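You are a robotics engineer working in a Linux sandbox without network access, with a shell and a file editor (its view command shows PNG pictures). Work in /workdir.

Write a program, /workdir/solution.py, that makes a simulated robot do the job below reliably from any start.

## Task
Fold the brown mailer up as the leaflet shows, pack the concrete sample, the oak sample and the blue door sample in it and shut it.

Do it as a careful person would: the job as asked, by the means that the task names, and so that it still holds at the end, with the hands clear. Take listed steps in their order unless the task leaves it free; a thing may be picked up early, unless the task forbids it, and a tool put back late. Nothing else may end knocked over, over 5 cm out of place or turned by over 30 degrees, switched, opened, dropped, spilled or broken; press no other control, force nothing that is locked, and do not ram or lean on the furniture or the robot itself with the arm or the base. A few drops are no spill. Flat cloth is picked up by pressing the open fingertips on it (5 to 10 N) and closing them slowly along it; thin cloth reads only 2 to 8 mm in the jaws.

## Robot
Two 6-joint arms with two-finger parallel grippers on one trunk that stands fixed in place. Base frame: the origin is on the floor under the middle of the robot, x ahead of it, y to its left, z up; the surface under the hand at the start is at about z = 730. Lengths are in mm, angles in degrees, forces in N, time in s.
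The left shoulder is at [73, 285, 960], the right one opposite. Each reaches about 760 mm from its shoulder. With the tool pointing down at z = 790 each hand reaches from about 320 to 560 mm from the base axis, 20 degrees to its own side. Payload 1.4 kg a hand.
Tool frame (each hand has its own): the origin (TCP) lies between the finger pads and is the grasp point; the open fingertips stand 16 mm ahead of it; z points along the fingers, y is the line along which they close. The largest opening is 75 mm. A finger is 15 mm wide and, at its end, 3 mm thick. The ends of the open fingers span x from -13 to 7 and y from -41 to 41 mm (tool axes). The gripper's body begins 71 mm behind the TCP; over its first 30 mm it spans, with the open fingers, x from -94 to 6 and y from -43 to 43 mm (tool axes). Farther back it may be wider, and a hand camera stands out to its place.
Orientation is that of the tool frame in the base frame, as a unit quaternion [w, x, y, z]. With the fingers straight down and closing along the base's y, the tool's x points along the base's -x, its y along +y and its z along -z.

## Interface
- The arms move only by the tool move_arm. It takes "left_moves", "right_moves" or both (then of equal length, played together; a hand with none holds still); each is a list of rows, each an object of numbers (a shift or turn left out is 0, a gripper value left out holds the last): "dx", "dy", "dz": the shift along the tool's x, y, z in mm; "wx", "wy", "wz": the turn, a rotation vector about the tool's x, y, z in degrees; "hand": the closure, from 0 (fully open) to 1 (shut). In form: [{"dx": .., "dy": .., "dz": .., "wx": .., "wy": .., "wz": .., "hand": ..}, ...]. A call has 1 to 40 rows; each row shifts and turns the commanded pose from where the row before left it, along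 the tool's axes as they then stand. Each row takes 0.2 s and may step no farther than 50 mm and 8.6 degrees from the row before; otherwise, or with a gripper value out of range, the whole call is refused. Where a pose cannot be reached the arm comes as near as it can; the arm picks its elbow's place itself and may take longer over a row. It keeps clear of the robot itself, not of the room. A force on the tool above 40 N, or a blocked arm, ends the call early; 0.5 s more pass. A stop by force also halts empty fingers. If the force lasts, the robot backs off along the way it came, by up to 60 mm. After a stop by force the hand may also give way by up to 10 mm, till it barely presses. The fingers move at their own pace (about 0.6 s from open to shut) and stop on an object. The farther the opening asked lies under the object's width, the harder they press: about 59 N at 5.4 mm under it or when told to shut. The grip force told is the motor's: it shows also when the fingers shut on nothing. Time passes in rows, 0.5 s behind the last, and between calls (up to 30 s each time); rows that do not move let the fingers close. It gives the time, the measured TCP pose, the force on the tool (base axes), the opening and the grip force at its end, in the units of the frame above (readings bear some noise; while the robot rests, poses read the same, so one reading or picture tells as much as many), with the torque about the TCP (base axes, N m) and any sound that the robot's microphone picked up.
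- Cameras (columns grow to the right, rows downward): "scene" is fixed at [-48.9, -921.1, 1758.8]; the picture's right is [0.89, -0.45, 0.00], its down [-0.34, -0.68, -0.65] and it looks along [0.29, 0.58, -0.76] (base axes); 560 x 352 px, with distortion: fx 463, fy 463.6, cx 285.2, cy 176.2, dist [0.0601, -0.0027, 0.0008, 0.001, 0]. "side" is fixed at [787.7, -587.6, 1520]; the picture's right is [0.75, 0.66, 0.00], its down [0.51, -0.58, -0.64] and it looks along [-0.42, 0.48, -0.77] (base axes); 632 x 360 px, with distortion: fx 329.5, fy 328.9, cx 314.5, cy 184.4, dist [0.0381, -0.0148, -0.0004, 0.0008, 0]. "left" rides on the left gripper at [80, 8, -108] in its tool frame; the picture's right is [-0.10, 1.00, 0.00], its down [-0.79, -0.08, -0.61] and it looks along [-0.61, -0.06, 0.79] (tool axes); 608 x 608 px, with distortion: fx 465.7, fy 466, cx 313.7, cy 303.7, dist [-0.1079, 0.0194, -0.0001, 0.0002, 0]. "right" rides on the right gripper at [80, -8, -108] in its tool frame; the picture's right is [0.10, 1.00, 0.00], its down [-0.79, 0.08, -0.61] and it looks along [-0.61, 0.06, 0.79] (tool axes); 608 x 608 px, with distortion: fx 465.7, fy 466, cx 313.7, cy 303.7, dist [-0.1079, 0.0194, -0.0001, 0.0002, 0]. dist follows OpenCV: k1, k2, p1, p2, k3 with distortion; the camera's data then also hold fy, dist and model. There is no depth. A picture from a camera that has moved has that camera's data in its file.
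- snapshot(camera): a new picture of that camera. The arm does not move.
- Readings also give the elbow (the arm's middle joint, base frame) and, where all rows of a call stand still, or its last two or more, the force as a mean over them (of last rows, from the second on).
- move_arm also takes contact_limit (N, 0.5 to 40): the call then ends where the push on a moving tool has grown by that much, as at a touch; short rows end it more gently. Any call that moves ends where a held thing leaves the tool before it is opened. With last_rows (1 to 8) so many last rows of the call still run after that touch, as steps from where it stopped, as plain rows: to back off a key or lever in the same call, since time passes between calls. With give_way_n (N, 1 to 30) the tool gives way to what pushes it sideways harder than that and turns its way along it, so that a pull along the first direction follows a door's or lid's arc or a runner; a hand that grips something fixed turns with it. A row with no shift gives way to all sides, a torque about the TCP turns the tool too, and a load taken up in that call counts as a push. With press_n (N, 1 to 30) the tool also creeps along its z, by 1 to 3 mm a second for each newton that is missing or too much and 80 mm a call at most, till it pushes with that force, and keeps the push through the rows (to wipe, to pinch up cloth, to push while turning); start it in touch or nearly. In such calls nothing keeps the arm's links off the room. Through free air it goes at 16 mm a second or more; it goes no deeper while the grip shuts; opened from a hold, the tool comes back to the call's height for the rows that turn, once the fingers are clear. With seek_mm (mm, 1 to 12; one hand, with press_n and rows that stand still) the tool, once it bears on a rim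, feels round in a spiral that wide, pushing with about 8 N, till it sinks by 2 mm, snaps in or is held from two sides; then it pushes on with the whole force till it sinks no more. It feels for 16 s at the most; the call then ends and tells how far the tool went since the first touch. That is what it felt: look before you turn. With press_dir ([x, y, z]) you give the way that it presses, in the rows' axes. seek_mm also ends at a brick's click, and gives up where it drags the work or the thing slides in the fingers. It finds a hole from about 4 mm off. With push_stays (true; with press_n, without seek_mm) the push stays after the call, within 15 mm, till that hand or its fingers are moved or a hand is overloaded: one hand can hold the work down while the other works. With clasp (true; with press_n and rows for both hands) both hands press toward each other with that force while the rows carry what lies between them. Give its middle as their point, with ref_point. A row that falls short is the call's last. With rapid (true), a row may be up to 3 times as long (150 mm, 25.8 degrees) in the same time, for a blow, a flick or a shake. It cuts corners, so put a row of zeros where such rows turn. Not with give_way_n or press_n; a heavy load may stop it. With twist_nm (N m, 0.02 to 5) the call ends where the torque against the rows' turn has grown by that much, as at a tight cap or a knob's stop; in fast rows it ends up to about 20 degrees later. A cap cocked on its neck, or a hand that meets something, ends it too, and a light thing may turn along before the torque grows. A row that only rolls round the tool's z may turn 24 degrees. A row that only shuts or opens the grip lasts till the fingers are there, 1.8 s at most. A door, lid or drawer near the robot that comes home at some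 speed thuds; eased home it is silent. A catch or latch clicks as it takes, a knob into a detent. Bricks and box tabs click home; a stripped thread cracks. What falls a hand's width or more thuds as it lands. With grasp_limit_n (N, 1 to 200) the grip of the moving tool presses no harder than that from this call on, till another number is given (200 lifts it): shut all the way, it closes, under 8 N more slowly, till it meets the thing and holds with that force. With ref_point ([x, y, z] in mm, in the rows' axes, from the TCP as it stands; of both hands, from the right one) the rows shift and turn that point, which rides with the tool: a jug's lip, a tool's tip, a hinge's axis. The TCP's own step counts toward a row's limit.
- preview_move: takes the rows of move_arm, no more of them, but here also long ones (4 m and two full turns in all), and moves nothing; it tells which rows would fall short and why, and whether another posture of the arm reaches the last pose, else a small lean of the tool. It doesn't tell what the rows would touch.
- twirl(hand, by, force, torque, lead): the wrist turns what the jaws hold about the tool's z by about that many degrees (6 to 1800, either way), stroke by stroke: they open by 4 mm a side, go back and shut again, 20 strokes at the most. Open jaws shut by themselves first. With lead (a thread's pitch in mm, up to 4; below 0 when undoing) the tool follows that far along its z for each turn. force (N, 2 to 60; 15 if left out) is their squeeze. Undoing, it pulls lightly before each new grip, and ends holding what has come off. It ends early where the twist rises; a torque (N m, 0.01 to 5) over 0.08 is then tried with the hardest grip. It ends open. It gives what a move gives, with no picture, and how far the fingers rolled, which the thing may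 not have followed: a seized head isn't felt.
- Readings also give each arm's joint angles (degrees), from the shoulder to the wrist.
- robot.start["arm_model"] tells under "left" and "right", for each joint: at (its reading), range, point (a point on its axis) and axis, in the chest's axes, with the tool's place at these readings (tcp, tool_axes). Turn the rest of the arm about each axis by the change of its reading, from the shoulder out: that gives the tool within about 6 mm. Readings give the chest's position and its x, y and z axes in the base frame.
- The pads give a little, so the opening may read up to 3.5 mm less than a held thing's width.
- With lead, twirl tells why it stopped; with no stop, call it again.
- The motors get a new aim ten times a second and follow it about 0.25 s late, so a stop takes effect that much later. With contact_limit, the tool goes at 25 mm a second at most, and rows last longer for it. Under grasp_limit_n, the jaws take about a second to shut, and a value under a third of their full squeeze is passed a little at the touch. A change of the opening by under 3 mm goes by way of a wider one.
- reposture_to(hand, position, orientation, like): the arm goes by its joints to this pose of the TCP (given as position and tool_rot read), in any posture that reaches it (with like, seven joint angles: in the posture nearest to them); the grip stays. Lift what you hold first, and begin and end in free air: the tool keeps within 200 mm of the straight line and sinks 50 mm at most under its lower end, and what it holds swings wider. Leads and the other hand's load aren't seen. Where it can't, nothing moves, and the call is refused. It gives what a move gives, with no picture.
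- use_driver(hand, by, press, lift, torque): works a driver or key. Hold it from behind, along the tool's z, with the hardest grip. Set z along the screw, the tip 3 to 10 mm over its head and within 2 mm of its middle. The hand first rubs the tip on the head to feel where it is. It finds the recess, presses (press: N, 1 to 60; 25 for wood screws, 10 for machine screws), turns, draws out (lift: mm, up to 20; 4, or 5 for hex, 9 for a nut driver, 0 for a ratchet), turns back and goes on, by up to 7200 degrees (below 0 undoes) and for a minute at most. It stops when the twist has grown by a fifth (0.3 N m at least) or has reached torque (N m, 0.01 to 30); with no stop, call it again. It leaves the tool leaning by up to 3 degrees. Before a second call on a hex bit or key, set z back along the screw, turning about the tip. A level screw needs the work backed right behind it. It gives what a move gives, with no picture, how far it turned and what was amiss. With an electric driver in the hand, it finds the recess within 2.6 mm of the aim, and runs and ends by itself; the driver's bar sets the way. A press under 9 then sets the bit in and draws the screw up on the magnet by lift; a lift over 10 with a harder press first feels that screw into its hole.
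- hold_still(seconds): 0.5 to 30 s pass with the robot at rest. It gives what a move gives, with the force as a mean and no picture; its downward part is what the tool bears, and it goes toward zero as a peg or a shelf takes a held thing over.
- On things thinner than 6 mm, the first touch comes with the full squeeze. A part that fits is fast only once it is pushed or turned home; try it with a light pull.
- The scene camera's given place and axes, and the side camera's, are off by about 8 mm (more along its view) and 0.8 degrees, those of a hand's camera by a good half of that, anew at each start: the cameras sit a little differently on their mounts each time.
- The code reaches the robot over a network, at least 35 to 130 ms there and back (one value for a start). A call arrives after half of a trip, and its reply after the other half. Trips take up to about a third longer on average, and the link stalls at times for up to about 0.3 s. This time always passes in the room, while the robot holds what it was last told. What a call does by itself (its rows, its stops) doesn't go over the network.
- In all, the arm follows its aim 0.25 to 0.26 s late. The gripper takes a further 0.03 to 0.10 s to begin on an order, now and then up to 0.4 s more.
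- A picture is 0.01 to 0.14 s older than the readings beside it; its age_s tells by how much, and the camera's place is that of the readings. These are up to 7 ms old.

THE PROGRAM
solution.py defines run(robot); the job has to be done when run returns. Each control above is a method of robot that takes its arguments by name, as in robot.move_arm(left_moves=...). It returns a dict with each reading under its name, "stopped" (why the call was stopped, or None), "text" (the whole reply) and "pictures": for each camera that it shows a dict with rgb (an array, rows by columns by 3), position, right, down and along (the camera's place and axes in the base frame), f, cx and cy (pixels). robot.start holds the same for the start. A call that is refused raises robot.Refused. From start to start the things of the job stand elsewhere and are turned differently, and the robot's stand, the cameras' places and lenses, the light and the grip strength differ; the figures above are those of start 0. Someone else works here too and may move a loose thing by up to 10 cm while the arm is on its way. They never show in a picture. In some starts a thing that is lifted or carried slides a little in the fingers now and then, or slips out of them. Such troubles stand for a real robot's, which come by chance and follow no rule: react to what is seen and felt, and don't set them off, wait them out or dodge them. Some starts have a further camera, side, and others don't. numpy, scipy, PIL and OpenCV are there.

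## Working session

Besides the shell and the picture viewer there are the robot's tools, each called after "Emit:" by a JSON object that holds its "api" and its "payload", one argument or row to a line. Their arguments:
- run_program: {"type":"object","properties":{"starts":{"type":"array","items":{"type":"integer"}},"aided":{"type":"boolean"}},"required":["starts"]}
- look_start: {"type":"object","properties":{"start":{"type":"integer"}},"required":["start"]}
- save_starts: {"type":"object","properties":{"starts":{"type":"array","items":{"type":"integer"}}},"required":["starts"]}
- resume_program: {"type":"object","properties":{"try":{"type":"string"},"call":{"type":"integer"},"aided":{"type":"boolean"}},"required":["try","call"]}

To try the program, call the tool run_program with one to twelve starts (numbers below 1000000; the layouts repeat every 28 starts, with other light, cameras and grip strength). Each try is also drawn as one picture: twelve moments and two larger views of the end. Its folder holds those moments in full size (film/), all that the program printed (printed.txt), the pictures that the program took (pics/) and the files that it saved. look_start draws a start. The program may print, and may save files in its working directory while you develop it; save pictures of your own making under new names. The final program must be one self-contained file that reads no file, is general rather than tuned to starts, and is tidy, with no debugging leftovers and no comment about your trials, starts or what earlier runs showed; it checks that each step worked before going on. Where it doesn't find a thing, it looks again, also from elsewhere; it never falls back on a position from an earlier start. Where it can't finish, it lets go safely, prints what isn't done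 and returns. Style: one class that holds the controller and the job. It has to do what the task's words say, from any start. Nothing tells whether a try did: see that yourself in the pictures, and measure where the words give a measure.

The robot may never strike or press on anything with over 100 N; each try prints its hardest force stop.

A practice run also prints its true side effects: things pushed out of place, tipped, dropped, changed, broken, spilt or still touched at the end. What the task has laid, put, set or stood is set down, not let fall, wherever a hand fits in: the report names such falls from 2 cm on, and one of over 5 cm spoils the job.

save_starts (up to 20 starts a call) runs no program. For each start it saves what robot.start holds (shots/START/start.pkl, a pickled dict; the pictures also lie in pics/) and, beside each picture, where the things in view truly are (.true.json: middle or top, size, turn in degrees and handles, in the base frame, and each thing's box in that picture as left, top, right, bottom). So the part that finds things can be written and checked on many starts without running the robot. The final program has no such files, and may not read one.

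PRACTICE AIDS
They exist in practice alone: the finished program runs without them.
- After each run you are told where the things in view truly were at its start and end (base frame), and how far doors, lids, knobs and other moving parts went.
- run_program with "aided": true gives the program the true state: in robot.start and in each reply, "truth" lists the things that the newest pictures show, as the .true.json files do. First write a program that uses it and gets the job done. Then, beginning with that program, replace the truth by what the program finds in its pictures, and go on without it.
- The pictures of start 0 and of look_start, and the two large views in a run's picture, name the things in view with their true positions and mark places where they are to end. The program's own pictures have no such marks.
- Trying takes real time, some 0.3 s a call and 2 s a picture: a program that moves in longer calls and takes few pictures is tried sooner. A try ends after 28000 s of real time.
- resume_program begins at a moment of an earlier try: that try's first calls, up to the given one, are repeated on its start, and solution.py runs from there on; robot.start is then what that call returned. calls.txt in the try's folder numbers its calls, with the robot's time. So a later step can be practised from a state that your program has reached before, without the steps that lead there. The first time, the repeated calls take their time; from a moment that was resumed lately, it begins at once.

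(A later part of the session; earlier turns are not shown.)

```bash
cd /workdir/runs/089_start104 && sed -n 350,470p log.txt | cut -c1-230
```

```text
768 LOOK 24 [ 494.5 -195.7   44.7] off [-2.   0.1  0.3] n [0.1] front=81+0 Lfe=70+2 back=69+1 Rbe=90+4 Lbe=90+1 Rw=-12+12
770      
770 MARK ears {'front': 81, 'Rfe': 86, 'Ro': 0, 'Lfe': 70, 'back': 69, 'Lo': 0, 'Rt': 1, 'Rbe': 90, 'Lt': 1, 'Li': 0, 'Ri': 0, 'Lbe': 90, 'Rw': -12, 'lid': 10, 'tuck': 16, 'Lw': 0}
770 STEP lift the left side's edge
770 STEP move the mailer
773    carry>fly r(-68 56 113) e(-1 -1 -0) F(-2 1 0) w49  
774    carry r(-63 28 45) e(0 0 1) F(0 0 2) w49  
776    carry r(-63 28 44) e(1 -0 0) F(2 -0 1) w2 box(1 0 0) front=86 
779    carry r(-96 129 45) e(1 -2 1) F(-0 -1 1) w2 box(-54 73 -30)  
780    carry r(-64 28 45) e(0 -0 1) F(-1 -1 1) w49 box(3 -2 -1)  
782    carry>lift_off r(-66 53 109) e(1 -1 0) F(-0 -1 -1) w49  
787    look>park>watch_from r(-146 -85 330) e(0 -0 -1) F(1 0 1) w75  
788 LOOK 25 [ 406.8 -180.8   15.6] off [-2.1 -0.7 -0.6] n [0.1] front=86-0 back=69+1 Rbe=90+4 Rw=-12+12
788 STEP move the mailer
790    carry>fly r(-66 -57 114) e(1 -1 1) F(0 -1 1) w49 box(-2 -1 -1)  
792    carry r(-63 -29 44) e(1 -1 0) F(-1 -1 0) w49  
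793    carry r(-64 -28 44) e(-1 0 -0) F(-0 -0 -0) w2 front=87 
796    carry r(-122 14 45) e(1 -0 1) F(1 -1 -0) w2 box(-52 22 -17) front=86 
798    carry r(-64 -28 44) e(0 0 0) F(-0 -0 -2) w49 box(1 -1 0)  
799    carry>lift_off r(-68 -55 108) e(-1 -1 -0) F(-0 -0 -2) w49  
802    look>park>watch_from r(-62 -130 332) e(1 -0 1) F(-1 -0 -2) w75  
802 LOOK 26 [ 352.3 -173.3   -1.2] off [-2.3 -0.8  0.2] n [0.1] front=86-2 back=69+0 Rbe=90+4 Rw=-12+12
806    hold>press_on>fly r(-35 -161 63) e(0 -1 -1) F(-1 -0 1) w0 box(-2 -1 0)  
808    peel_side>hold>press_on r(-28 -153 1) e(-3 -3 -4) F(1 -0 24) w0  
811    peel_side>peel>fly l(-19 225 57) e(1 -1 0) F(-0 0 1) w75  
812    peel_side>peel l(-20 220 14) e(0 -1 0) F(-0 -0 2) w75  
814    peel_side>peel>braced l(-21 190 13) e(-1 -26 7) F(-2 6 8) w75 r(-28 -150 2) e(-3 0 -3) F(1 -7 21) w0 Lt=0 
816    peel_side>peel>braced l(-18 212 25) e(0 -1 -0) F(-2 2 -0) w75 r(-27 -153 2) e(-2 -3 -3) F(1 1 20) w0  
817    peel_side>peel l(-19 228 71) e(-1 -0 -1) F(1 0 -1) w75  
820    peel_side>peel>lift_off r(-38 -162 72) e(-1 -0 -1) F(0 1 -2) w0  
823    look>park>watch_from r(-66 -131 332) e(0 -1 -0) F(-0 -0 -0) w75  
826    look>park>watch_from l(-89 305 326) e(-1 -2 -1) F(1 0 1) w75  
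827 LOOK 27 [ 353.1 -172.    -1.1] off [-3.  -2.1  0.1] n [0.1] front=86-5 back=69+0 Rbe=90+4 Li=0+1 Rw=-12+12
827 STEP lift the left side's edge
830    hold>press_on>fly r(-36 -159 63) e(-0 1 -0) F(1 -0 -0) w0 box(-3 -2 0)  
833    peel_side>hold>press_on r(-29 -154 2) e(-4 -4 -3) F(1 -1 24) w0  
835    peel_side>peel>fly l(-17 226 59) e(2 1 1) F(1 -0 2) w75  
836    peel_side>peel l(-18 220 14) e(1 -1 0) F(-1 1 2) w75  
839    peel_side>peel>braced l(-21 213 6) e(-1 -2 0) F(2 10 0) w75 r(-29 -151 2) e(-4 -1 -3) F(1 -6 24) w0  
841    peel_side>peel>braced l(-20 210 21) e(-2 -2 2) F(-1 13 3) w75 r(-28 -151 2) e(-3 -1 -3) F(0 -5 20) w0 Lt=10 Li=11 
843    peel_side>peel>braced l(-20 196 36) e(-3 -2 -0) F(-1 10 6) w75 r(-28 -152 2) e(-3 -2 -3) F(1 -3 19) w0 Lfe=83 Lt=14 Li=34 
844    peel_side>peel>braced l(-19 216 23) e(-1 3 -1) F(1 -1 -0) w75 r(-29 -153 2) e(-4 -3 -3) F(0 -2 20) w0 Lfe=84 Lt=1 Li=13 
846    peel_side>peel l(-18 230 69) e(0 1 -2) F(1 -0 -1) w75  
848    peel_side>peel>lift_off r(-38 -162 71) e(-1 0 -2) F(0 1 -1) w0  
852    look>park>watch_from r(-65 -131 330) e(1 0 -2) F(-1 -1 -1) w75  
855    look>park>watch_from l(-89 305 328) e(-0 -1 -0) F(-1 -0 -1) w75  
856 LOOK 28 [ 352.3 -172.8   -1.1] off [-2.3 -1.2  0.1] n [0.3] front=86-6 Lfe=84-12 back=69+0 Rbe=90+4 Li=13+2 Rw=-12+12
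856 STEP lift the right side's edge
859    hold>press_on>fly l(-35 159 64) e(0 -1 1) F(0 1 2) w0  
862    peel_side>hold>press_on l(-29 155 0) e(-4 5 -5) F(-0 2 24) w0  
864    peel_side>peel>fly r(-17 -224 59) e(2 1 2) F(-1 -0 1) w75  
865    peel_side>peel r(-18 -220 16) e(1 0 2) F(-2 1 1) w75  
868    peel_side>peel>braced r(-20 -214 3) e(-1 1 -1) F(-1 -14 3) w75 l(-28 152 2) e(-3 2 -3) F(2 6 25) w0 Rt=0 
869    peel_side>peel>braced r(-17 -211 18) e(1 1 -1) F(0 -13 3) w75 l(-28 152 2) e(-3 2 -3) F(1 5 23) w0 box(-1 -0 0) Rt=9 Ri=10 
871    peel_side>peel>braced r(-16 -198 35) e(0 0 -0) F(-0 -12 7) w75 l(-28 152 1) e(-3 2 -4) F(-1 4 22) w0 Rt=12 Ri=34 
873    peel_side>peel>braced r(-18 -213 21) e(-0 1 -1) F(1 -0 -1) w75 l(-29 154 0) e(-4 4 -5) F(-1 1 23) w0 Rt=-1 Ri=11 
874    peel_side>peel r(-18 -228 67) e(0 1 -1) F(2 0 -2) w75  
877    peel_side>peel>lift_off l(-37 162 72) e(-0 0 -1) F(2 -1 -1) w0  
880    look>park>watch_from l(-87 306 326) e(1 -0 -2) F(0 -1 -1) w75 front=83 
883    look>park>watch_from r(-66 -131 332) e(0 -0 0) F(1 1 2) w75  
884 LOOK 29 [ 355.  -172.6   -0.2] off [-4.  -0.4 -0.8] n [0.4] front=83-3 Lfe=84-12 back=69+2 Rbe=90+4 Ri=11-7 Rw=-12+12
884 STEP lift the right side's edge
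887    hold>press_on>fly l(-37 160 65) e(-2 -0 1) F(1 -1 1) w0 box(-4 -0 -1)  
890    peel_side>hold>press_on l(-30 155 -0) e(-5 5 -5) F(0 0 24) w0  
892    peel_side>peel>fly r(-17 -226 58) e(1 -1 1) F(-1 1 1) w75  
894    peel_side>peel r(-18 -219 15) e(-0 1 2) F(-0 0 1) w75  
896    peel_side>peel>braced r(-18 -210 4) e(-0 5 -0) F(0 -13 2) w75 l(-28 151 2) e(-3 1 -3) F(1 5 21) w0 Ri=10 
897    peel_side>peel>braced r(-15 -207 16) e(2 5 -1) F(1 -12 3) w75 l(-28 152 2) e(-3 2 -3) F(1 4 22) w0 Rt=4 Ri=24 
899    peel_side>peel>braced r(-14 -195 30) e(1 4 -3) F(-1 -10 8) w75 l(-28 152 1) e(-3 2 -4) F(0 3 23) w0 Rt=10 Ri=43 
901    peel_side>peel>braced r(-16 -214 19) e(1 0 -0) F(-0 1 -1) w75 l(-30 154 0) e(-5 4 -5) F(-1 1 24) w0 Rt=1 Ri=18 
902    peel_side>peel r(-17 -230 66) e(0 -1 -0) F(1 0 -2) w75  
905    peel_side>peel>lift_off l(-37 162 71) e(-0 0 -2) F(1 -1 -1) w0  
908    look>park>watch_from l(-85 309 328) e(1 1 1) F(-1 -1 -0) w75  
912    look>park>watch_from r(-71 -129 331) e(0 0 -1) F(-0 -1 -0) w75  
912 LOOK 30 [ 354.8 -172.3    0.1] off [-3.8 -0.7 -1.1] n [0.3] front=83-3 Lfe=84-12 back=69+2 Rbe=90+4 Ri=18-12 Rw=-12+12
912 STEP lift the right side's edge
916    hold>press_on>fly l(-37 161 62) e(-2 0 -1) F(-0 1 0) w0  
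918    peel_side>hold>press_on l(-29 154 1) e(-4 4 -4) F(-0 1 22) w0  
921    peel_side>peel>fly r(-17 -224 59) e(0 1 0) F(-0 1 2) w75  
922    peel_side>peel r(-17 -219 16) e(0 0 1) F(-1 -0 2) w75  
924    peel_side>peel>braced r(-19 -209 5) e(-1 6 -1) F(-1 -13 5) w75 l(-28 152 2) e(-3 2 -3) F(1 5 23) w0 Rt=0 Ri=20 
926    peel_side>peel>braced r(-18 -205 17) e(-1 6 -1) F(0 -11 6) w75 l(-28 152 1) e(-3 2 -4) F(-1 6 22) w0 Rt=3 Ri=34 
927    peel_side>peel>braced r(-17 -192 29) e(-1 8 -4) F(-1 -7 8) w75 l(-28 153 1) e(-3 3 -4) F(0 3 24) w0 Rt=7 Ri=54 
929    peel_side>peel>braced r(-17 -214 19) e(-0 0 -0) F(-1 0 0) w75 l(-29 155 1) e(-4 5 -4) F(0 1 24) w0 Rt=1 Ri=24 
931    peel_side>peel r(-17 -230 67) e(-0 -0 1) F(1 -0 -1) w75  
933    peel_side>peel>lift_off l(-38 162 72) e(-1 -0 -1) F(2 -1 -2) w0  
936    look>park>watch_from l(-83 308 326) e(1 -0 -1) F(1 -2 1) w75  
940    look>park>watch_from r(-71 -131 331) e(-0 -1 -0) F(0 0 -1) w75  
940 LOOK 31 [ 354.6 -171.8   -0. ] off [-2.6 -1.2 -1. ] n [0.2] front=83-2 Lfe=84-12 back=69+1 Rbe=90+4 Ri=24-12 Rw=-12+12
942     box(-3 -1 -1)  
942 MARK peeled {'front': 83, 'Rfe': 86, 'Ro': 0, 'Lfe': 84, 'back': 69, 'Lo': 0, 'Rt': 1, 'Rbe': 90, 'Lt': 1, 'Li': 13, 'Ri': 24, 'Lbe': 90, 'Rw': -12, 'lid': 10, 'tuck': 16, 'Lw': 0}
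942 STEP roll the left side wall
942 STEP move the mailer
944    carry>fly r(-67 -58 115) e(1 -2 1) F(1 0 1) w49  
946    carry r(-65 -29 45) e(-1 -1 1) F(-1 -0 2) w49  
947    carry r(-64 -29 45) e(-0 -1 1) F(0 0 -0) w2 box(0 -1 0) front=86 
950    carry r(15 -59 45) e(-2 1 1) F(-1 1 2) w2 box(65 -12 17) front=87 back=70 
952    carry r(-63 -28 44) e(0 0 0) F(-1 0 0) w49 box(-3 2 -1) front=86 
953    carry>lift_off r(-68 -53 109) e(-1 1 -0) F(-0 0 -1) w49  
956    look>park>watch_from r(-167 -65 333) e(1 4 1) F(1 0 -1) w75  
956 LOOK 32 [ 422.2 -182.2   17.7] off [-2.6 -1.  -0.7] n [0.4] front=86-0 Lfe=84-12 back=70+0 Rbe=90+4 Ri=24-12 Rw=-12+12
959    hold_box>grip_ear>fly r(15 -99 118) e(0 1 1) F(-0 0 2) w52 box(-3 -1 -1)  
960    hold_box>grip_ear r(54 -101 48) e(-1 -1 -0) F(-1 -0 1) w52 back=69 
962    hold_box>grip_ear r(56 -101 48) e(1 -1 0) F(0 1 0) w2 Rbe=89 
965    hold_box>grip_ear r(39 -100 40) e(-3 -0 -5) F(-6 1 22) w2 box(-0 -1 -1) back=86 Rbe=90 
968    steady_for>tip_lid_back>fly l(-17 47 217) e(-1 2 -1) F(0 1 1) w0  
971    steady_for>tip_lid_back l(129 43 225) e(-4 -2 1) F(-2 -0 2) w0 box(6 3 -4) Rbe=87 lid=-20 tuck=8 
974      
976    steady_for>tip_lid_back l(14 45 230) e(-2 0 -1) F(1 -0 0) w0 lid=-5 tuck=11 
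979    look>park>watch_from l(-49 348 327) e(-1 -1 -0) F(-1 -1 -0) w75  
980 LOOK 33 [ 430.9 -177.7   14.3] off [-2.9  0.4 -0.3] n [0.7] front=86-1 Lfe=84-12 back=86+0 Rbe=87+2 Ri=24-12 Rw=-12+12 lid=-5-1 tuck=11+6
982    steady_for>let_go r(39 -101 46) e(1 -1 1) F(1 -0 -0) w2 box(-5 1 -0) Rbe=86 
983    steady_for>let_go r(38 -100 45) e(-0 -0 0) F(1 0 -2) w30 back=75 
985    steady_for>let_go>lift_off r(-29 -105 111) e(2 -1 1) F(3 -1 -2) w30  
988    look>park>watch_from r(-174 -83 332) e(-1 1 1) F(-1 1 -1) w74  
988 LOOK 34 [ 428.8 -175.6   13.9] off [-3.1 -0.7  0.1] n [0.3] front=86-1 Lfe=84-12 back=75+0 Ri=24-12 Rw=-12+12 tuck=11+6
988 STEP move the mailer
991    carry>fly r(-68 -57 115) e(-0 -1 1) F(1 -0 -0) w49 box(-3 -1 0)  
992    carry r(-63 -28 45) e(0 0 1) F(1 0 2) w49  
994    carry r(-64 -28 44) e(-0 0 0) F(0 -0 -0) w2 box(-1 -1 0) front=87 back=74 
997    carry r(-121 -98 45) e(1 1 1) F(-1 1 1) w2 box(-52 -93 -20) Lfe=83 
```

```bash
cd /workdir/runs && for d in 07[0-9]_* 08[0-9]_*; do [ -f $d/log.txt ] || continue; l=$(grep "MARK peeled" $d/log.txt | grep -o -E "'(Li|Ri)': -?[0-9]+" | tr -d "' " | tr '\n' ' '); n=$(grep -c "STEP roll the" $d/log.txt); p=$(grep -c -E "STEP lift the (left|right) side" $d/log.txt); [ -n "$l" ] && echo "$d $l rolls=$n peels=$p"; done | awk '{printf "%s | ", $0; if (NR%2==0) print ""}'; cd /workdir/dev; cat see.py | sed -n 1,200p
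```

```text
071_start33 Li:14 Ri:15  rolls=2 peels=2 | 071_start38 Li:14 Ri:15  rolls=2 peels=2 | 
071_start40 Li:14 Ri:15  rolls=2 peels=2 | 071_start44 Ri:15 Li:15  rolls=3 peels=2 | 
071_start51 Ri:14 Li:14  rolls=2 peels=2 | 071_start52 Li:15 Ri:15  rolls=2 peels=2 | 
071_start54 Ri:16 Li:16  rolls=2 peels=2 | 071_start55 Ri:15 Li:14  rolls=2 peels=2 | 
071_start57 Li:15 Ri:16  rolls=2 peels=2 | 071_start58 Li:14 Ri:16  rolls=2 peels=2 | 
071_start59 Ri:15 Li:15  rolls=2 peels=2 | 071_start60 Li:14 Ri:15  rolls=2 peels=2 | 
073_start44 Ri:16 Li:15  rolls=2 peels=2 | 073_start51 Ri:14 Li:14  rolls=2 peels=2 | 
073_start62 Ri:16 Li:14  rolls=2 peels=2 | 073_start63 Li:14 Ri:15  rolls=2 peels=2 | 
073_start64 Ri:15 Li:15  rolls=2 peels=2 | 073_start69 Li:14 Ri:15  rolls=2 peels=2 | 
073_start71 Ri:15 Li:12  rolls=3 peels=8 | 073_start73 Ri:15 Li:15  rolls=2 peels=2 | 
073_start75 Ri:16 Li:15  rolls=2 peels=2 | 073_start77 Ri:16 Li:14  rolls=2 peels=2 | 
073_start93 Ri:12 Li:14  rolls=3 peels=4 | 073_start95 Ri:16 Li:13  rolls=2 peels=3 | 
076_start117 Li:15 Ri:14  rolls=2 peels=2 | 076_start121 Ri:15 Li:15  rolls=2 peels=2 | 
078_start123 Ri:15 Li:14  rolls=2 peels=2 | 078_start124 Li:15 Ri:15  rolls=2 peels=2 | 
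078_start125 Li:14 Ri:15  rolls=2 peels=2 | 078_start126 Ri:16 Li:15  rolls=2 peels=2 | 
078_start127 Ri:16 Li:16  rolls=2 peels=3 | 078_start128 Ri:15 Li:15  rolls=2 peels=2 | 
078_start129 Ri:15 Li:15  rolls=2 peels=2 | 078_start130 Li:15 Ri:14  rolls=2 peels=2 | 
078_start131 Li:14 Ri:15  rolls=2 peels=2 | 078_start133 Ri:15 Li:14  rolls=2 peels=2 | 
078_start134 Ri:15 Li:16  rolls=2 peels=2 | 078_start135 Ri:14 Li:14  rolls=2 peels=2 | 
080_start137 Ri:15 Li:15  rolls=3 peels=2 | 082_start137 Ri:15 Li:15  rolls=2 peels=2 | 
082_start148 Li:15 Ri:15  rolls=2 peels=2 | 082_start149 Ri:15 Li:14  rolls=2 peels=2 | 
082_start150 Li:13 Ri:16  rolls=2 peels=2 | 082_start151 Ri:16 Li:13  rolls=2 peels=2 | 
082_start152 Ri:15 Li:14  rolls=2 peels=3 | 082_start153 Li:14 Ri:14  rolls=2 peels=2 | 
082_start154 Li:15 Ri:16  rolls=2 peels=2 | 082_start155 Ri:15 Li:19  rolls=2 peels=3 | 
082_start156 Ri:15 Li:14  rolls=2 peels=2 | 082_start157 Ri:14 Li:15  rolls=2 peels=3 | 
082_start158 Li:16 Ri:15  rolls=2 peels=2 | 084_start48 Ri:16 Li:14  rolls=3 peels=2 | 
084_start76 Ri:15 Li:0  rolls=3 peels=6 | 085_start20 Li:15 Ri:16  rolls=2 peels=2 | 
085_start48 Li:14 Ri:16  rolls=3 peels=2 | 085_start76 Ri:16 Li:14  rolls=2 peels=4 | 
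086_start104 Li:15 Ri:12  rolls=3 peels=2 | 086_start132 Ri:15 Li:14  rolls=3 peels=3 | 
086_start159 Ri:16 Li:15  rolls=2 peels=2 | 086_start160 Li:14 Ri:16  rolls=3 peels=2 | 
086_start161 Ri:15 Li:14  rolls=2 peels=2 | 086_start162 Ri:15 Li:15  rolls=2 peels=2 | 
086_start163 Ri:15 Li:15  rolls=2 peels=2 | 086_start188 Li:14 Ri:13  rolls=2 peels=2 | 
087_start104 Li:13 Ri:15  rolls=3 peels=6 | 087_start132 Ri:13 Li:14  rolls=2 peels=2 | 
087_start149 Ri:16 Li:15  rolls=2 peels=2 | 087_start150 Li:14 Ri:14  rolls=2 peels=2 | 
087_start151 Ri:16 Li:13  rolls=3 peels=2 | 087_start152 Ri:15 Li:15  rolls=2 peels=2 | 
087_start188 Li:15 Ri:12  rolls=2 peels=2 | 087_start20 Li:15 Ri:12  rolls=3 peels=2 | 
088_start104 Li:15 Ri:12  rolls=2 peels=2 | 088_start151 Ri:15 Li:14  rolls=2 peels=2 | 
088_start153 Li:14 Ri:15  rolls=2 peels=2 | 088_start159 Ri:15 Li:15  rolls=2 peels=2 | 
088_start160 Li:14 Ri:16  rolls=2 peels=2 | 088_start163 Ri:15 Li:15  rolls=2 peels=2 | 
088_start188 Li:15 Ri:14  rolls=2 peels=2 | 088_start48 Li:14 Ri:15  rolls=2 peels=2 | 
089_start104 Li:13 Ri:24  rolls=4 peels=5 | 089_start140 Li:14 Ri:16  rolls=2 peels=2 | 
089_start141 Li:14 Ri:15  rolls=2 peels=2 | 089_start142 Ri:15 Li:14  rolls=2 peels=2 | 
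089_start143 Li:15 Ri:15  rolls=2 peels=2 | 089_start144 Li:14 Ri:15  rolls=2 peels=2 | 
089_start145 Li:16 Ri:16  rolls=2 peels=2 | 089_start163 Ri:15 Li:14  rolls=2 peels=2 | 
# ---- seeing
def ramp(value, zero, one):
    return np.clip((value - zero) / (one - zero), 0, 1)


def read_colours(cam):
    """Add to a picture how much each pixel looks like the green mat, like card, like grey and like blue."""
    rgb = cv2.GaussianBlur(cam["rgb"].astype(np.float32), (0, 0), 0.7)
    level = np.log(rgb + 8)
    red, blue = level[..., 0] - level[..., 1], level[..., 2] - level[..., 1]
    green = (red < -0.06) & (blue < -0.05) & (rgb[..., 1] > 35)
    usual = [np.median(v[green]) for v in (red, blue, rgb[..., 1])] if green.sum() > 2000 else (-0.11, -0.24, 90)
    red, blue, light = red - usual[0], blue - usual[1], rgb[..., 1] / usual[2]
    mat = ramp(red + 0.6 * blue, 0.15, 0.10) * ramp(blue, 0.16, 0.10)
    card, deep = ramp(red - blue, 0.17, 0.25) * (1 - mat), ramp(blue - red, 0.24, 0.34)
    return dict(cam, mat=mat, card=card, blue=deep, grey=(1 - mat) * (1 - card) * (1 - deep) * ramp(light, 0.5, 0.7),
                redness=rgb[..., 0] - 0.75 * rgb[..., 1])


def paint(shape, polygons):
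    mask = np.zeros(shape, np.uint8)
    for polygon in polygons:
        cv2.fillPoly(mask, [np.rint(np.clip(polygon, -3000, 3000) * 8).astype(np.int32)], 1, shift=3)
    return mask


def grow(mask, radius):
    return cv2.dilate(mask, cv2.getStructuringElement(cv2.MORPH_ELLIPSE, (2 * radius + 1,) * 2))


def box_mask(cam, outlines):
    return paint(cam["mat"].shape, np.split(project(cam, outlines), OUTLINE_ENDS))


def sample_mask(cam, pose, grown=(0, 0)):
    corners = project(cam, sample_corners(pose, grown)).astype(np.float32)
    return paint(cam["mat"].shape, [cv2.convexHull(corners)[:, 0]])


# A map of the table: its cells' size and their middles in the base frame.
CELL = 5.0
MAP = np.stack(np.meshgrid(np.arange(-100, 1000, CELL), np.arange(-800, 650, CELL)), -1)


def cells(points):
    return (np.asarray(points)[..., :2] - MAP[0, 0]) / CELL


def chart(cam, layer, z=TABLE):
    """A layer of a picture, laid on the map."""
    pixels = project(cam, np.dstack([MAP, np.full(MAP.shape[:2], z)])).astype(np.float32)
    return cv2.remap(layer.astype(np.float32), pixels[..., 0], pixels[..., 1], cv2.INTER_LINEAR)


def stencil(polygons, heading, radius):
    turn = rot(EZ, heading)[:2, :2]
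    return paint((2 * radius + 1,) * 2, [polygon[:, :2] @ turn.T / CELL + radius for polygon in polygons])


def match(layer, mask):
    return cv2.filter2D(layer, -1, mask / np.float32(mask.sum()), borderType=cv2.BORDER_CONSTANT)


def search_blank(cams, headings, bias):
    """The pose in which the flat blank covers the most card amid the most mat, and how well it does, up to 2."""
    layer = sum(chart(cam, cam["card"] - cam["mat"]) for cam in cams) / len(cams)
    found = []
    for heading in headings:
        inside = stencil(OUTLINES.values(), heading, 76)
        score = match(layer, inside) - match(layer, grow(inside, 7) - inside) + bias
        found.append((score.max(), *MAP.reshape(-1, 2)[score.argmax()], heading))
    best = max(found)
    return np.array(best[1:]), best[0]


def find_edges(cam, pixel, normal, reach):
    """Where the picture passes from card to mat along each normal, and whether it does."""
    offsets = np.arange(-reach - 4, reach + 4.01, 0.5)
    line = pixel[:, None] + normal[:, None] * offsets[None, :, None]
    card, mat, red = (map_coordinates(cam[layer], [line[..., 1], line[..., 0]], order=1, cval=np.nan)
                      for layer in ("card", "mat", "redness"))
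    drop = red[:, 6:-10] - red[:, 10:-6]
    drop = np.where((card[:, :-16] > 0.5) & (mat[:, 16:] > 0.3) & np.isfinite(drop), drop, 0)
    offsets = offsets[8:-8]
    best = np.argmax(drop * np.exp(-0.5 * (offsets / reach) ** 2), 1)
    rows = np.arange(len(best))
    found = (drop[rows, best] > 5) & (best > 0) & (best < len(offsets) - 1)
    best = np.clip(best, 1, len(offsets) - 2)
    before, peak, after = drop[rows, best - 1], drop[rows, best], drop[rows, best + 1]
    fine = np.clip(0.5 * (before - after) / np.minimum(before - 2 * peak + after, -1e-6), -0.5, 0.5)
    return pixel + normal * (offsets[best] + 0.5 * fine)[:, None], found


def edge_normals(cam, points, ahead):
    pixel = project(cam, points)
    along = project(cam, ahead) - pixel
    return pixel, along[:, ::-1] * [-1, 1] / np.maximum(np.linalg.norm(along, axis=1), 1e-9)[:, None]


def jacobian(function, x, step=0.01):
    value = function(x)
    return value, np.column_stack([(function(x + d) - value) / step for d in np.eye(len(x)) * step])


def robust_fit(miss, x, spread, scale):
    """Least squares that gives outliers little say and holds x near zero. Gives x and the information on it."""
    prior = np.diag((2 * scale / spread) ** 2)
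    for _ in range(3):
        error, jac = jacobian(miss, x)
        weight = 1 / (1 + (error / scale) ** 2)
        information = jac.T @ (jac * weight[:, None])
        x = x - np.linalg.solve(information + prior, jac.T @ (weight * error) + prior @ x)
    return x, information


def climb(score, x, steps, scales):
    """Raise a score by trying steps of falling size along each axis."""
    x, best = np.array(x, float), score(x)
    for scale in scales:
        for _ in range(12):
            start = best
            for step in np.diag(steps)[steps > 0] * scale:
                for trial in (x + step, x - step):
                    value = score(trial)
                    if value > best:
                        x, best = trial, value
                        break
            if best == start:
                break
    return x, best


def place_camera(cam, pose, spread):
    """Fit a camera's place to the flat blank lying at a pose. Gives the camera, its information and the match."""
    turn, shift = box_frame(pose)
    near = -0.25 * (np.linalg.norm(MAP - pose[:2], axis=2) / 100) ** 2
    seems = search_blank([cam], pose[2] + np.arange(-8, 9, 2), near)[0]
    cam = moved(cam, np.r_[0, 0, pose[2] - seems[2], (pose - seems)[:2], 0], box_frame(seems)[1])
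    points, outward = RIM @ turn.T + shift, RIM_NORMALS @ turn.T
    x = np.zeros(6)
    for reach in (24, 16, 10, 6, 4, 3, 3):
        pixel, normal = edge_normals(moved(cam, x), points, points + cross(outward, EZ))
        normal *= np.sign(((project(moved(cam, x), points + outward) - pixel) * normal).sum(1))[:, None]
        target, found = find_edges(cam, pixel, normal, reach)
        if found.sum() < 20:
            return cam, None, 0

        def miss(x):
            return ((project(moved(cam, x), points[found]) - target[found]) * normal[found]).sum(1)

        x, information = robust_fit(miss, x, np.repeat(spread, 3), max(reach / 5, 0.5))
    return moved(cam, x), information, int((np.abs(miss(x)) < 1).sum())


def shrunk(cam, layer, about):
    """A camera with pixels about 2 mm wide at a point, and a layer of its picture in square mm."""
    size = np.linalg.norm(cam["at"] - about) / cam["f"][0]
    by = max(round(2.2 / size), 1)
    layer = cv2.resize(layer, None, fx=1 / by, fy=1 / by, interpolation=cv2.INTER_AREA) * np.float32(by * size) ** 2
    return dict(cam, mat=layer, f=cam["f"] / by, c=(cam["c"] + 0.5) / by - 0.5), layer.astype(np.float32)


def total(layer, mask):
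    return cv2.mean(layer, mask)[0] * cv2.countNonZero(mask)


def rough_box(cams, pose, folds, former, roam=False):
    """Fit the box's outline to the card in the pictures. The creases in former may still be at those angles.

    With roam, the box may stand a hand's width away."""
    views = [shrunk(cam, cam["card"] - cam["mat"], box_frame(pose)[1]) for cam in cams]
    hoped, before = (np.array(list(angles.values())) for angles in (folds, {**folds, **former}))
    worked = np.array([name in former for name in folds])
    low, high = np.minimum(hoped, before) - 25, np.maximum(hoped, before) + 20

    def score(x):
        if (x[3:] < low).any() or (x[3:] > high).any():
            return -np.inf
        outlines = placed(OUTLINES, x[:3], dict(zip(folds, x[3:])))
        return sum(total(layer, box_mask(cam, outlines)) for cam, layer in views) - 8 * np.abs(x[3:] - hoped).sum()

    def fit(share):
        shifts = list(product(range(-120, 121, 40), range(-120, 121, 40), (-24, 0, 24))) if roam else [(0, 0, 0)]
        x = max((np.r_[pose + shift, hoped + (before - hoped) * share] for shift in shifts), key=score)
        x = climb(score, x, np.r_[2, 2, 0.7, 0 * worked], (12, 5))[0]
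        return climb(score, x, np.r_[2, 2, 0.7, 2 * worked], (8, 3, 1))

    x = max(map(fit, (0, 0.5, 1) if np.abs(hoped - before).max() > 15 else (0,)), key=lambda result: result[1])[0]
    return x[:3], dict(zip(folds, x[3:]))


def box_edges(cam, pose, folds, reach):
    """The box's edges that stand against the mat: which they are, their card face, and where and how they show."""
    edges = placed(EDGES, pose, folds)
    mask = box_mask(cam, placed(OUTLINES, pose, folds))
    pixel, normal = edge_normals(cam, edges[:, 0], edges[:, 1])
    index, normal = np.tile(np.arange(len(edges)), 2), np.vstack([normal, -normal])
    across = ((project(cam, edges[:, 2]) - pixel)[index] * normal).sum(1)
    outside, inside = (map_coordinates(mask, (pixel[index] + normal * by).T[::-1], order=0) for by in (2, -2))
    keep = (outside == 0) & (inside == 1)
```

```bash
cd /workdir/dev; sed -n 200,280p see.py; for s in 140 143 144; do grep -n -E "SAMPLES|STOP|nudge|aside|While|Stopped" /workdir/runs/089_start$s/log.txt | tail -8 | cut -c1-420; echo; done
```

```text
    keep = (outside == 0) & (inside == 1)
    target, found = find_edges(cam, (pixel[index] + normal * np.abs(across)[:, None])[keep], normal[keep], reach)
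    return index[keep][found], np.sign(across)[keep][found, None], target[found], normal[keep][found]


def fine_box(cams, pose, folds, loose):
    """Fit the box's pose and its loose creases to its edges."""
    names = list(folds)
    spread = np.r_[6, 6, 3, [5.0 if name in loose else 1.5 for name in names], [0.15] * 3 * len(cams)]
    x = np.zeros(len(spread))

    def state(x):
        turns = x[3 + len(names):].reshape(-1, 3)
        return (pose + x[:3], {name: folds[name] + by for name, by in zip(names, x[3:])},
                [moved(cam, np.r_[turn, 0, 0, 0]) for cam, turn in zip(cams, turns)])

    def miss(x):
        *box, views = state(x)
        edges = placed(EDGES, *box)
        middle, to_face = edges[:, 0], edges[:, 2] - edges[:, 0]
        return np.concatenate([((project(cam, middle[i] + face * to_face[i]) - target) * normal).sum(1)
                               for cam, (i, face, target, normal) in zip(views, seen)])

    for reach in (7, 4, 3):
        *box, views = state(x)
        seen = [box_edges(cam, *box, reach) for cam in views]
        x = robust_fit(miss, x, spread, reach / 4)[0]
    pose, fitted, _ = state(x)
    return pose, {**folds, **{name: fitted[name] for name in loose}}


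def misfit(cam, pose, folds):
    """How much of the box would lie on mat in a picture, or how much card beside it, as a share of its area."""
    mask = box_mask(cam, placed(OUTLINES, pose, folds))
    inner, wider = 1 - grow(1 - mask, 4), grow(mask, 4)
    wrong = max(total(cam["mat"], inner), total(cam["card"], grow(wider, 12) - wider))
    return wrong / max(total(cam["card"] + cam["mat"], mask), 500)


def sample_layers(cam, colour, box):
    """How much each pixel speaks for a sample of a colour, and how much it looks like what lies round one."""
    ground = np.maximum(cam["mat"], cam["card"] * grow(box_mask(cam, placed(OUTLINES, *box)), 2))
    others = sum(cam[other] for other in ("card", "blue") if other != colour)
    return np.clip(np.maximum(cam[colour], 0.4 * cam["grey"]) * (1 - ground) - ground - others, -1, 1), ground


def fit_sample(cams, colour, box, pose):
    """Fit a sample's outline to the pictures. Gives its pose and, up to 1, how well it shows in the best of them."""
    layers = [sample_layers(cam, colour, box) for cam in cams]
    pose = climb(lambda x: sum(total(own, sample_mask(cam, x)) for cam, (own, _) in zip(cams, layers)),
                 pose, np.array([1, 1, 1.5]), (8, 4, 2, 1, 0.5))[0]
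    shows = []
    for cam, (own, ground) in zip(cams, layers):
        ring = sample_mask(cam, pose, (12, 12)) - sample_mask(cam, pose, (4, 4))
        whole = (np.abs(project(cam, sample_corners(pose)) / own.shape[::-1] - 0.5) < 0.5).all()
        shows.append(whole * max(cv2.mean(own, sample_mask(cam, pose))[0], 0) * cv2.mean(ground, ring)[0])
    return pose, max(shows)


def search_sample(cams, colour, box, trust):
    """The likeliest places of a sample, the best first, each with how well it shows, weighed by a map of trust."""
    charts = [[chart(cam, layer, TABLE + 14) for layer in sample_layers(cam, colour, box)] for cam in cams]
    headings, scores = np.arange(0, 180, 15), []
    for heading in headings:
        inside = stencil([SAMPLE[:4]], heading, 16)
        ring = grow(inside, 5) - grow(inside, 2)
        scores.append(sum((np.maximum(match(own, inside), 0) * match(ground, ring)) ** 2 for own, ground in charts))
    best, found = np.max(scores, 0) * trust ** 2, []
    for _ in range(5):
        row, column = np.unravel_index(best.argmax(), best.shape)
        if best[row, column] < 0.04:
            break
        place, shows = fit_sample(cams, colour, box, [*MAP[row, column], headings[np.argmax(scores, 0)[row, column]]])
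        found.append((place, shows * trust[row, column]))
        best[np.linalg.norm(MAP - MAP[row, column], axis=2) < 50] = 0
    return sorted(found, key=lambda place: -place[1])


75:122    clear_one>set_aside l(300 484 34) e(1 -1 -2) F(2 -0 -2) w52  
76:122    set_aside>close_look>fly l(263 506 82) e(1 -1 -2) F(4 -1 -0) w69  
87:138 STOP stopped in row 7 (right hand): the force on the tool passed its limit at 40 N (the readings are from after the stop); the commanded pose is now the measured one
123:214 STOP stopped in row 31 (right hand): the force on the tool passed its limit at 40 N (the readings are from after the stop); the commanded pose is now the measured one
465:896 SAMPLES | concrete 6,0/-1 0.78 0.30 0.22 0.17 0.14 | oak 4,1/0 0.83 0.33 0.32 0.29 0.21 | blue 4,2/1 0.82 0.28
482:932 SAMPLES | concrete 14,6/-19 0.43 0.42 0.29 0.24 0.20 | oak 4,1/0 0.85 0.37 0.32 0.31 0.21 | blue 6,1/2 0.60 0.60
484:936 SAMPLES | concrete 14,4/-17 0.41 0.41 0.22 0.18 0.17 | oak 4,0/2 0.85 0.37 0.33 0.27 0.18 | blue 6,0/1 0.64 0.64
486:942 SAMPLES | concrete 14,4/-17 0.41 0.41 0.22 0.18 0.17 | oak 4,0/2 0.85 0.37 0.27 0.18 0.04 | blue 6,0/1 0.64 0.64

466:952    set_aside>nudge>drag l(82 227 11) e(2 -1 -7) F(4 -0 -1) w0  
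467:954    nudge>drag>lift_off l(80 228 68) e(-1 1 -0) F(-2 -0 -2) w0  
474:974 SAMPLES | concrete 7,3/-6 0.40 0.24 0.00 0.00 0.00 | oak 1,1/1 0.83 0.14 | blue 2,2/0 0.59 0.59
476:978 SAMPLES | concrete 6,2/-6 0.38 0.19 0.07 0.01 0.00 | oak 1,1/1 0.83 0.14 | blue 2,2/0 0.58 0.58
478:983 SAMPLES | concrete 6,2/-6 0.38 0.19 0.07 0.01 0.00 | oak 1,1/1 0.83 0.14 | blue 2,2/0 0.58 0.58
485:1003 SAMPLES | concrete 4,3/-5 0.39 0.00 0.00 0.00 0.00 | oak 2,1/-1 0.84 0.14 | blue 2,2/0 0.59 0.43
487:1007 SAMPLES | concrete 4,2/1 0.38 0.20 0.18 0.07 0.00 | oak 1,1/0 0.84 0.13 | blue 3,1/0 0.58 0.38
489:1012 SAMPLES | concrete 4,2/1 0.38 0.20 0.18 0.07 0.00 | oak 2,0/-1 0.84 0.13 | blue 3,1/0 0.58 0.38

444:845    set_aside>nudge>drag l(-13 180 26) e(9 19 8) F(5 3 30) w0 box(-20 -43 3) Lw=2 
445:846    nudge>drag>lift_off l(-21 164 67) e(1 2 -1) F(-1 1 -2) w0 box(-24 -53 4) lid=-4 
452:864 SAMPLES | concrete 10,-2/-1 0.81 0.81 0.33 0.33 0.33 | oak 0,-2/-0 0.74 0.31 0.30 0.29 0.27 | blue -3,-3/-2 0.41
454:868 SAMPLES | concrete 9,-4/-1 0.81 0.81 0.33 0.33 0.33 | oak 0,-2/-0 0.76 0.33 0.30 0.29 0.22 | blue -3,-3/-2 0.41
456:874 SAMPLES | concrete 9,-4/-1 0.81 0.81 0.33 0.33 0.33 | oak 0,-2/-0 0.76 0.33 0.30 0.29 0.22 | blue -3,-3/-2 0.41
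463:894 SAMPLES | concrete 8,-1/0 0.87 0.32 0.32 0.22 0.22 | oak -0,-2/-0 0.72 0.42 0.37 0.32 0.27 | blue -1,-3/-2 0.38
465:898 SAMPLES | concrete 11,-2/0 0.87 0.32 0.32 0.23 0.22 | oak -0,-2/-0 0.79 0.32 0.28 0.27 0.20 | blue -1,-3/-2 0.38
467:903 SAMPLES | concrete 11,-2/0 0.87 0.32 0.32 0.23 0.22 | oak -0,-2/1 0.78 0.32 0.28 0.27 0.20 | blue -1,-3/-2 0.38
```

```bash
cd /workdir/dev; cat ctl.py | sed -n 1,60p; cat devx.py | grep -n -A22 "def keep_samples"; cat off.py; cat x_drop.py
```

```text
class Setback(Exception):
    """A move or a step did not go as planned."""


class MailerJob:
    """Poses are the fingertips' place and the tool's axes, with the force to push with. Boxes are x, y, heading."""

    def __init__(self, robot):
        self.robot = robot
        self.now = dict(robot.start)
        chest = np.array(robot.start["chest position"])
        self.arms = {h: make_arm(robot.start["arm_model"][h], chest) for h in HANDS}
        self.command = {h: self.read_pose(h) for h in HANDS}
        self.aim = {h: self.joints(h) for h in HANDS}
        self.strain = {h: np.zeros(6) for h in HANDS}
        self.push = {h: NO_PUSH for h in HANDS}
        self.opening = {h: OPEN for h in HANDS}
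        self.clicks = self.slips = 0
        self.sights, self.blank_poses = [], []
        self.site, self.box = SITES[0], np.zeros(3)
        self.folds = self.former = {name: 0.0 for name in PANELS if name != "floor"}
        self.backdrop = {h: 0 for h in HANDS}
        self.samples, self.packed, self.lost_over_box = {}, [], set()
        self.failed_grasps = dict.fromkeys(SAMPLE_COLOURS, 0)
        self.locked, self.lid_gap = set(), np.inf
        self.free = self.occupied = np.zeros(MAP.shape[:2], bool)

    @property
    def picker(self):
        return self.site["picker"]

    def station(self, name):
        return np.array(self.site["boxes"][STATIONS.index(name)], float)

    # ---- readings
    def joints(self, hand):
        return np.array(self.now[hand + "_joint angles"])[JOINTS]

    def read_pose(self, hand):
        return np.array(self.now[hand + "_position"], float), from_quat(self.now[hand + "_tool_rot"])

    def tip_at(self, hand, q):
        tcp, tool = true_forward(self.arms[hand], q)[:2]
        return tcp + tool @ TIP, tool, NO_PUSH

    def tip_pose(self, hand):
        return self.tip_at(hand, self.aim[hand] - self.strain[hand])

    def height_over(self, hand, pose):
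        return self.tip_at(hand, self.joints(hand))[0][2] - pose[0][2]

    def picture(self, camera):
        reply = self.robot.snapshot(camera=camera)
        self.now.update(reply)
        return read_colours(make_camera(reply["pictures"][camera]))

    def true_camera(self, hand, q, cam, error):
        read, read_axes = forward(self.arms[hand], q)[:2]
73:    def keep_samples(s, cams, found):
74-        s.log('SAMPLES', *['| %s %s %s' % (n, s.soff(n, f[0][0]) if f else '', ' '.join('%.2f' % x[1] for x in f)) for n, f in found.items()])
75-        pickle.dump(dict(cams=[slim(c) for c in cams], box=s.box, folds=s.folds, things=s.things), open('samples%04d.pkl' % s.now['time'], 'wb'))
76-
77-    def log_sample(s, name, shows, cam): s.log('close', name, s.samples[name], s.soff(name, s.samples[name]), '%.2f' % shows)
78-
79-    def keep_inside(s):
80-        c = s.view(s.picker); pickle.dump(dict(cams=[slim(c)], box=s.box, folds=s.folds, things=s.things), open('inside%04d.pkl' % s.now['time'], 'wb'))
81-        s.log('inside', s.inside())
82-
83-    def inside(s):
84-        if s.tbox() is None: return ''
85-        R, t = box_frame(s.tbox())
86-        return ' '.join('%s%s/%.0f/%d' % (n[:3], R.T @ (x['centre'] - t), wrap(2 * (x['yaw'] + 90 - s.tbox()[2])) / 2, x['tilt']) for n in SAMPLE_COLOURS for x in [s.thing(n)] if x)
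87-
88-    def mark(s, name):
89-        s.wait(.5); d = {k: v for k, v in s.__dict__.items() if k not in ('robot', 'now', 'stop', 'cheat')}; d['_t'] = s.now['time']
90-        pickle.dump(d, open(name + '.pkl', 'wb')); s.log('MARK', name, s._a)
91-        if name == s.stop: raise Halt
92-
93-    def go(s, *stages):
94-        try:
95-            for f in stages: f()
import pickle,glob
exec(''.join(open('/workdir/dev/'+f).read() for f in ['core.py','model.py','see.py','plan.py','ctl.py','job.py','devx.py']))
Dev.log=lambda s,*a:print(*a)
def load(run,name):
    d=Dev.__new__(Dev); d.__dict__.update(pickle.load(open(glob.glob('/workdir/runs/%s*'%run)[0]+'/'+name+'.pkl','rb'))); return d
def fresh(s):
    class R: start=pickle.load(open(f'/workdir/shots/{s}/start.pkl','rb'))
    return Dev(R)


class Drop(Dev):
    dropped = False
    def put_in(s, name, style):
        if s.dropped: return super().put_in(name, style)
        s.dropped = True
        rng = np.random.default_rng(int(s.now['time'] * 10))
        pose = s.grasp(name, style)
        low = min((n for n in s.samples if n != name), key=lambda n: np.linalg.norm((s.samples[n] - s.samples[name])[:2]))
        to = unit(np.r_[(s.samples[name] - s.samples[low])[:2], 0]); off = to * rng.choice([5, 20, 32, 45]) + cross(EZ, to) * rng.uniform(-20, 20)
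        over = np.r_[s.samples[low][:2], TABLE + 46] + off, rot(EZ, rng.uniform(-15, 15)) @ pose[1], NO_PUSH
        s.stroke(s.picker, [raised(pose, 40), over], step=25)
        s.stroke(s.picker, [over] * 3, 58.0); s.wait(1)
        print('DROP on', low, off, s.thing(name), s.thing(low)['centre'])
        raise Setback('dropped')


def run(robot):
    d = Drop(robot); d.go(d.work)
```

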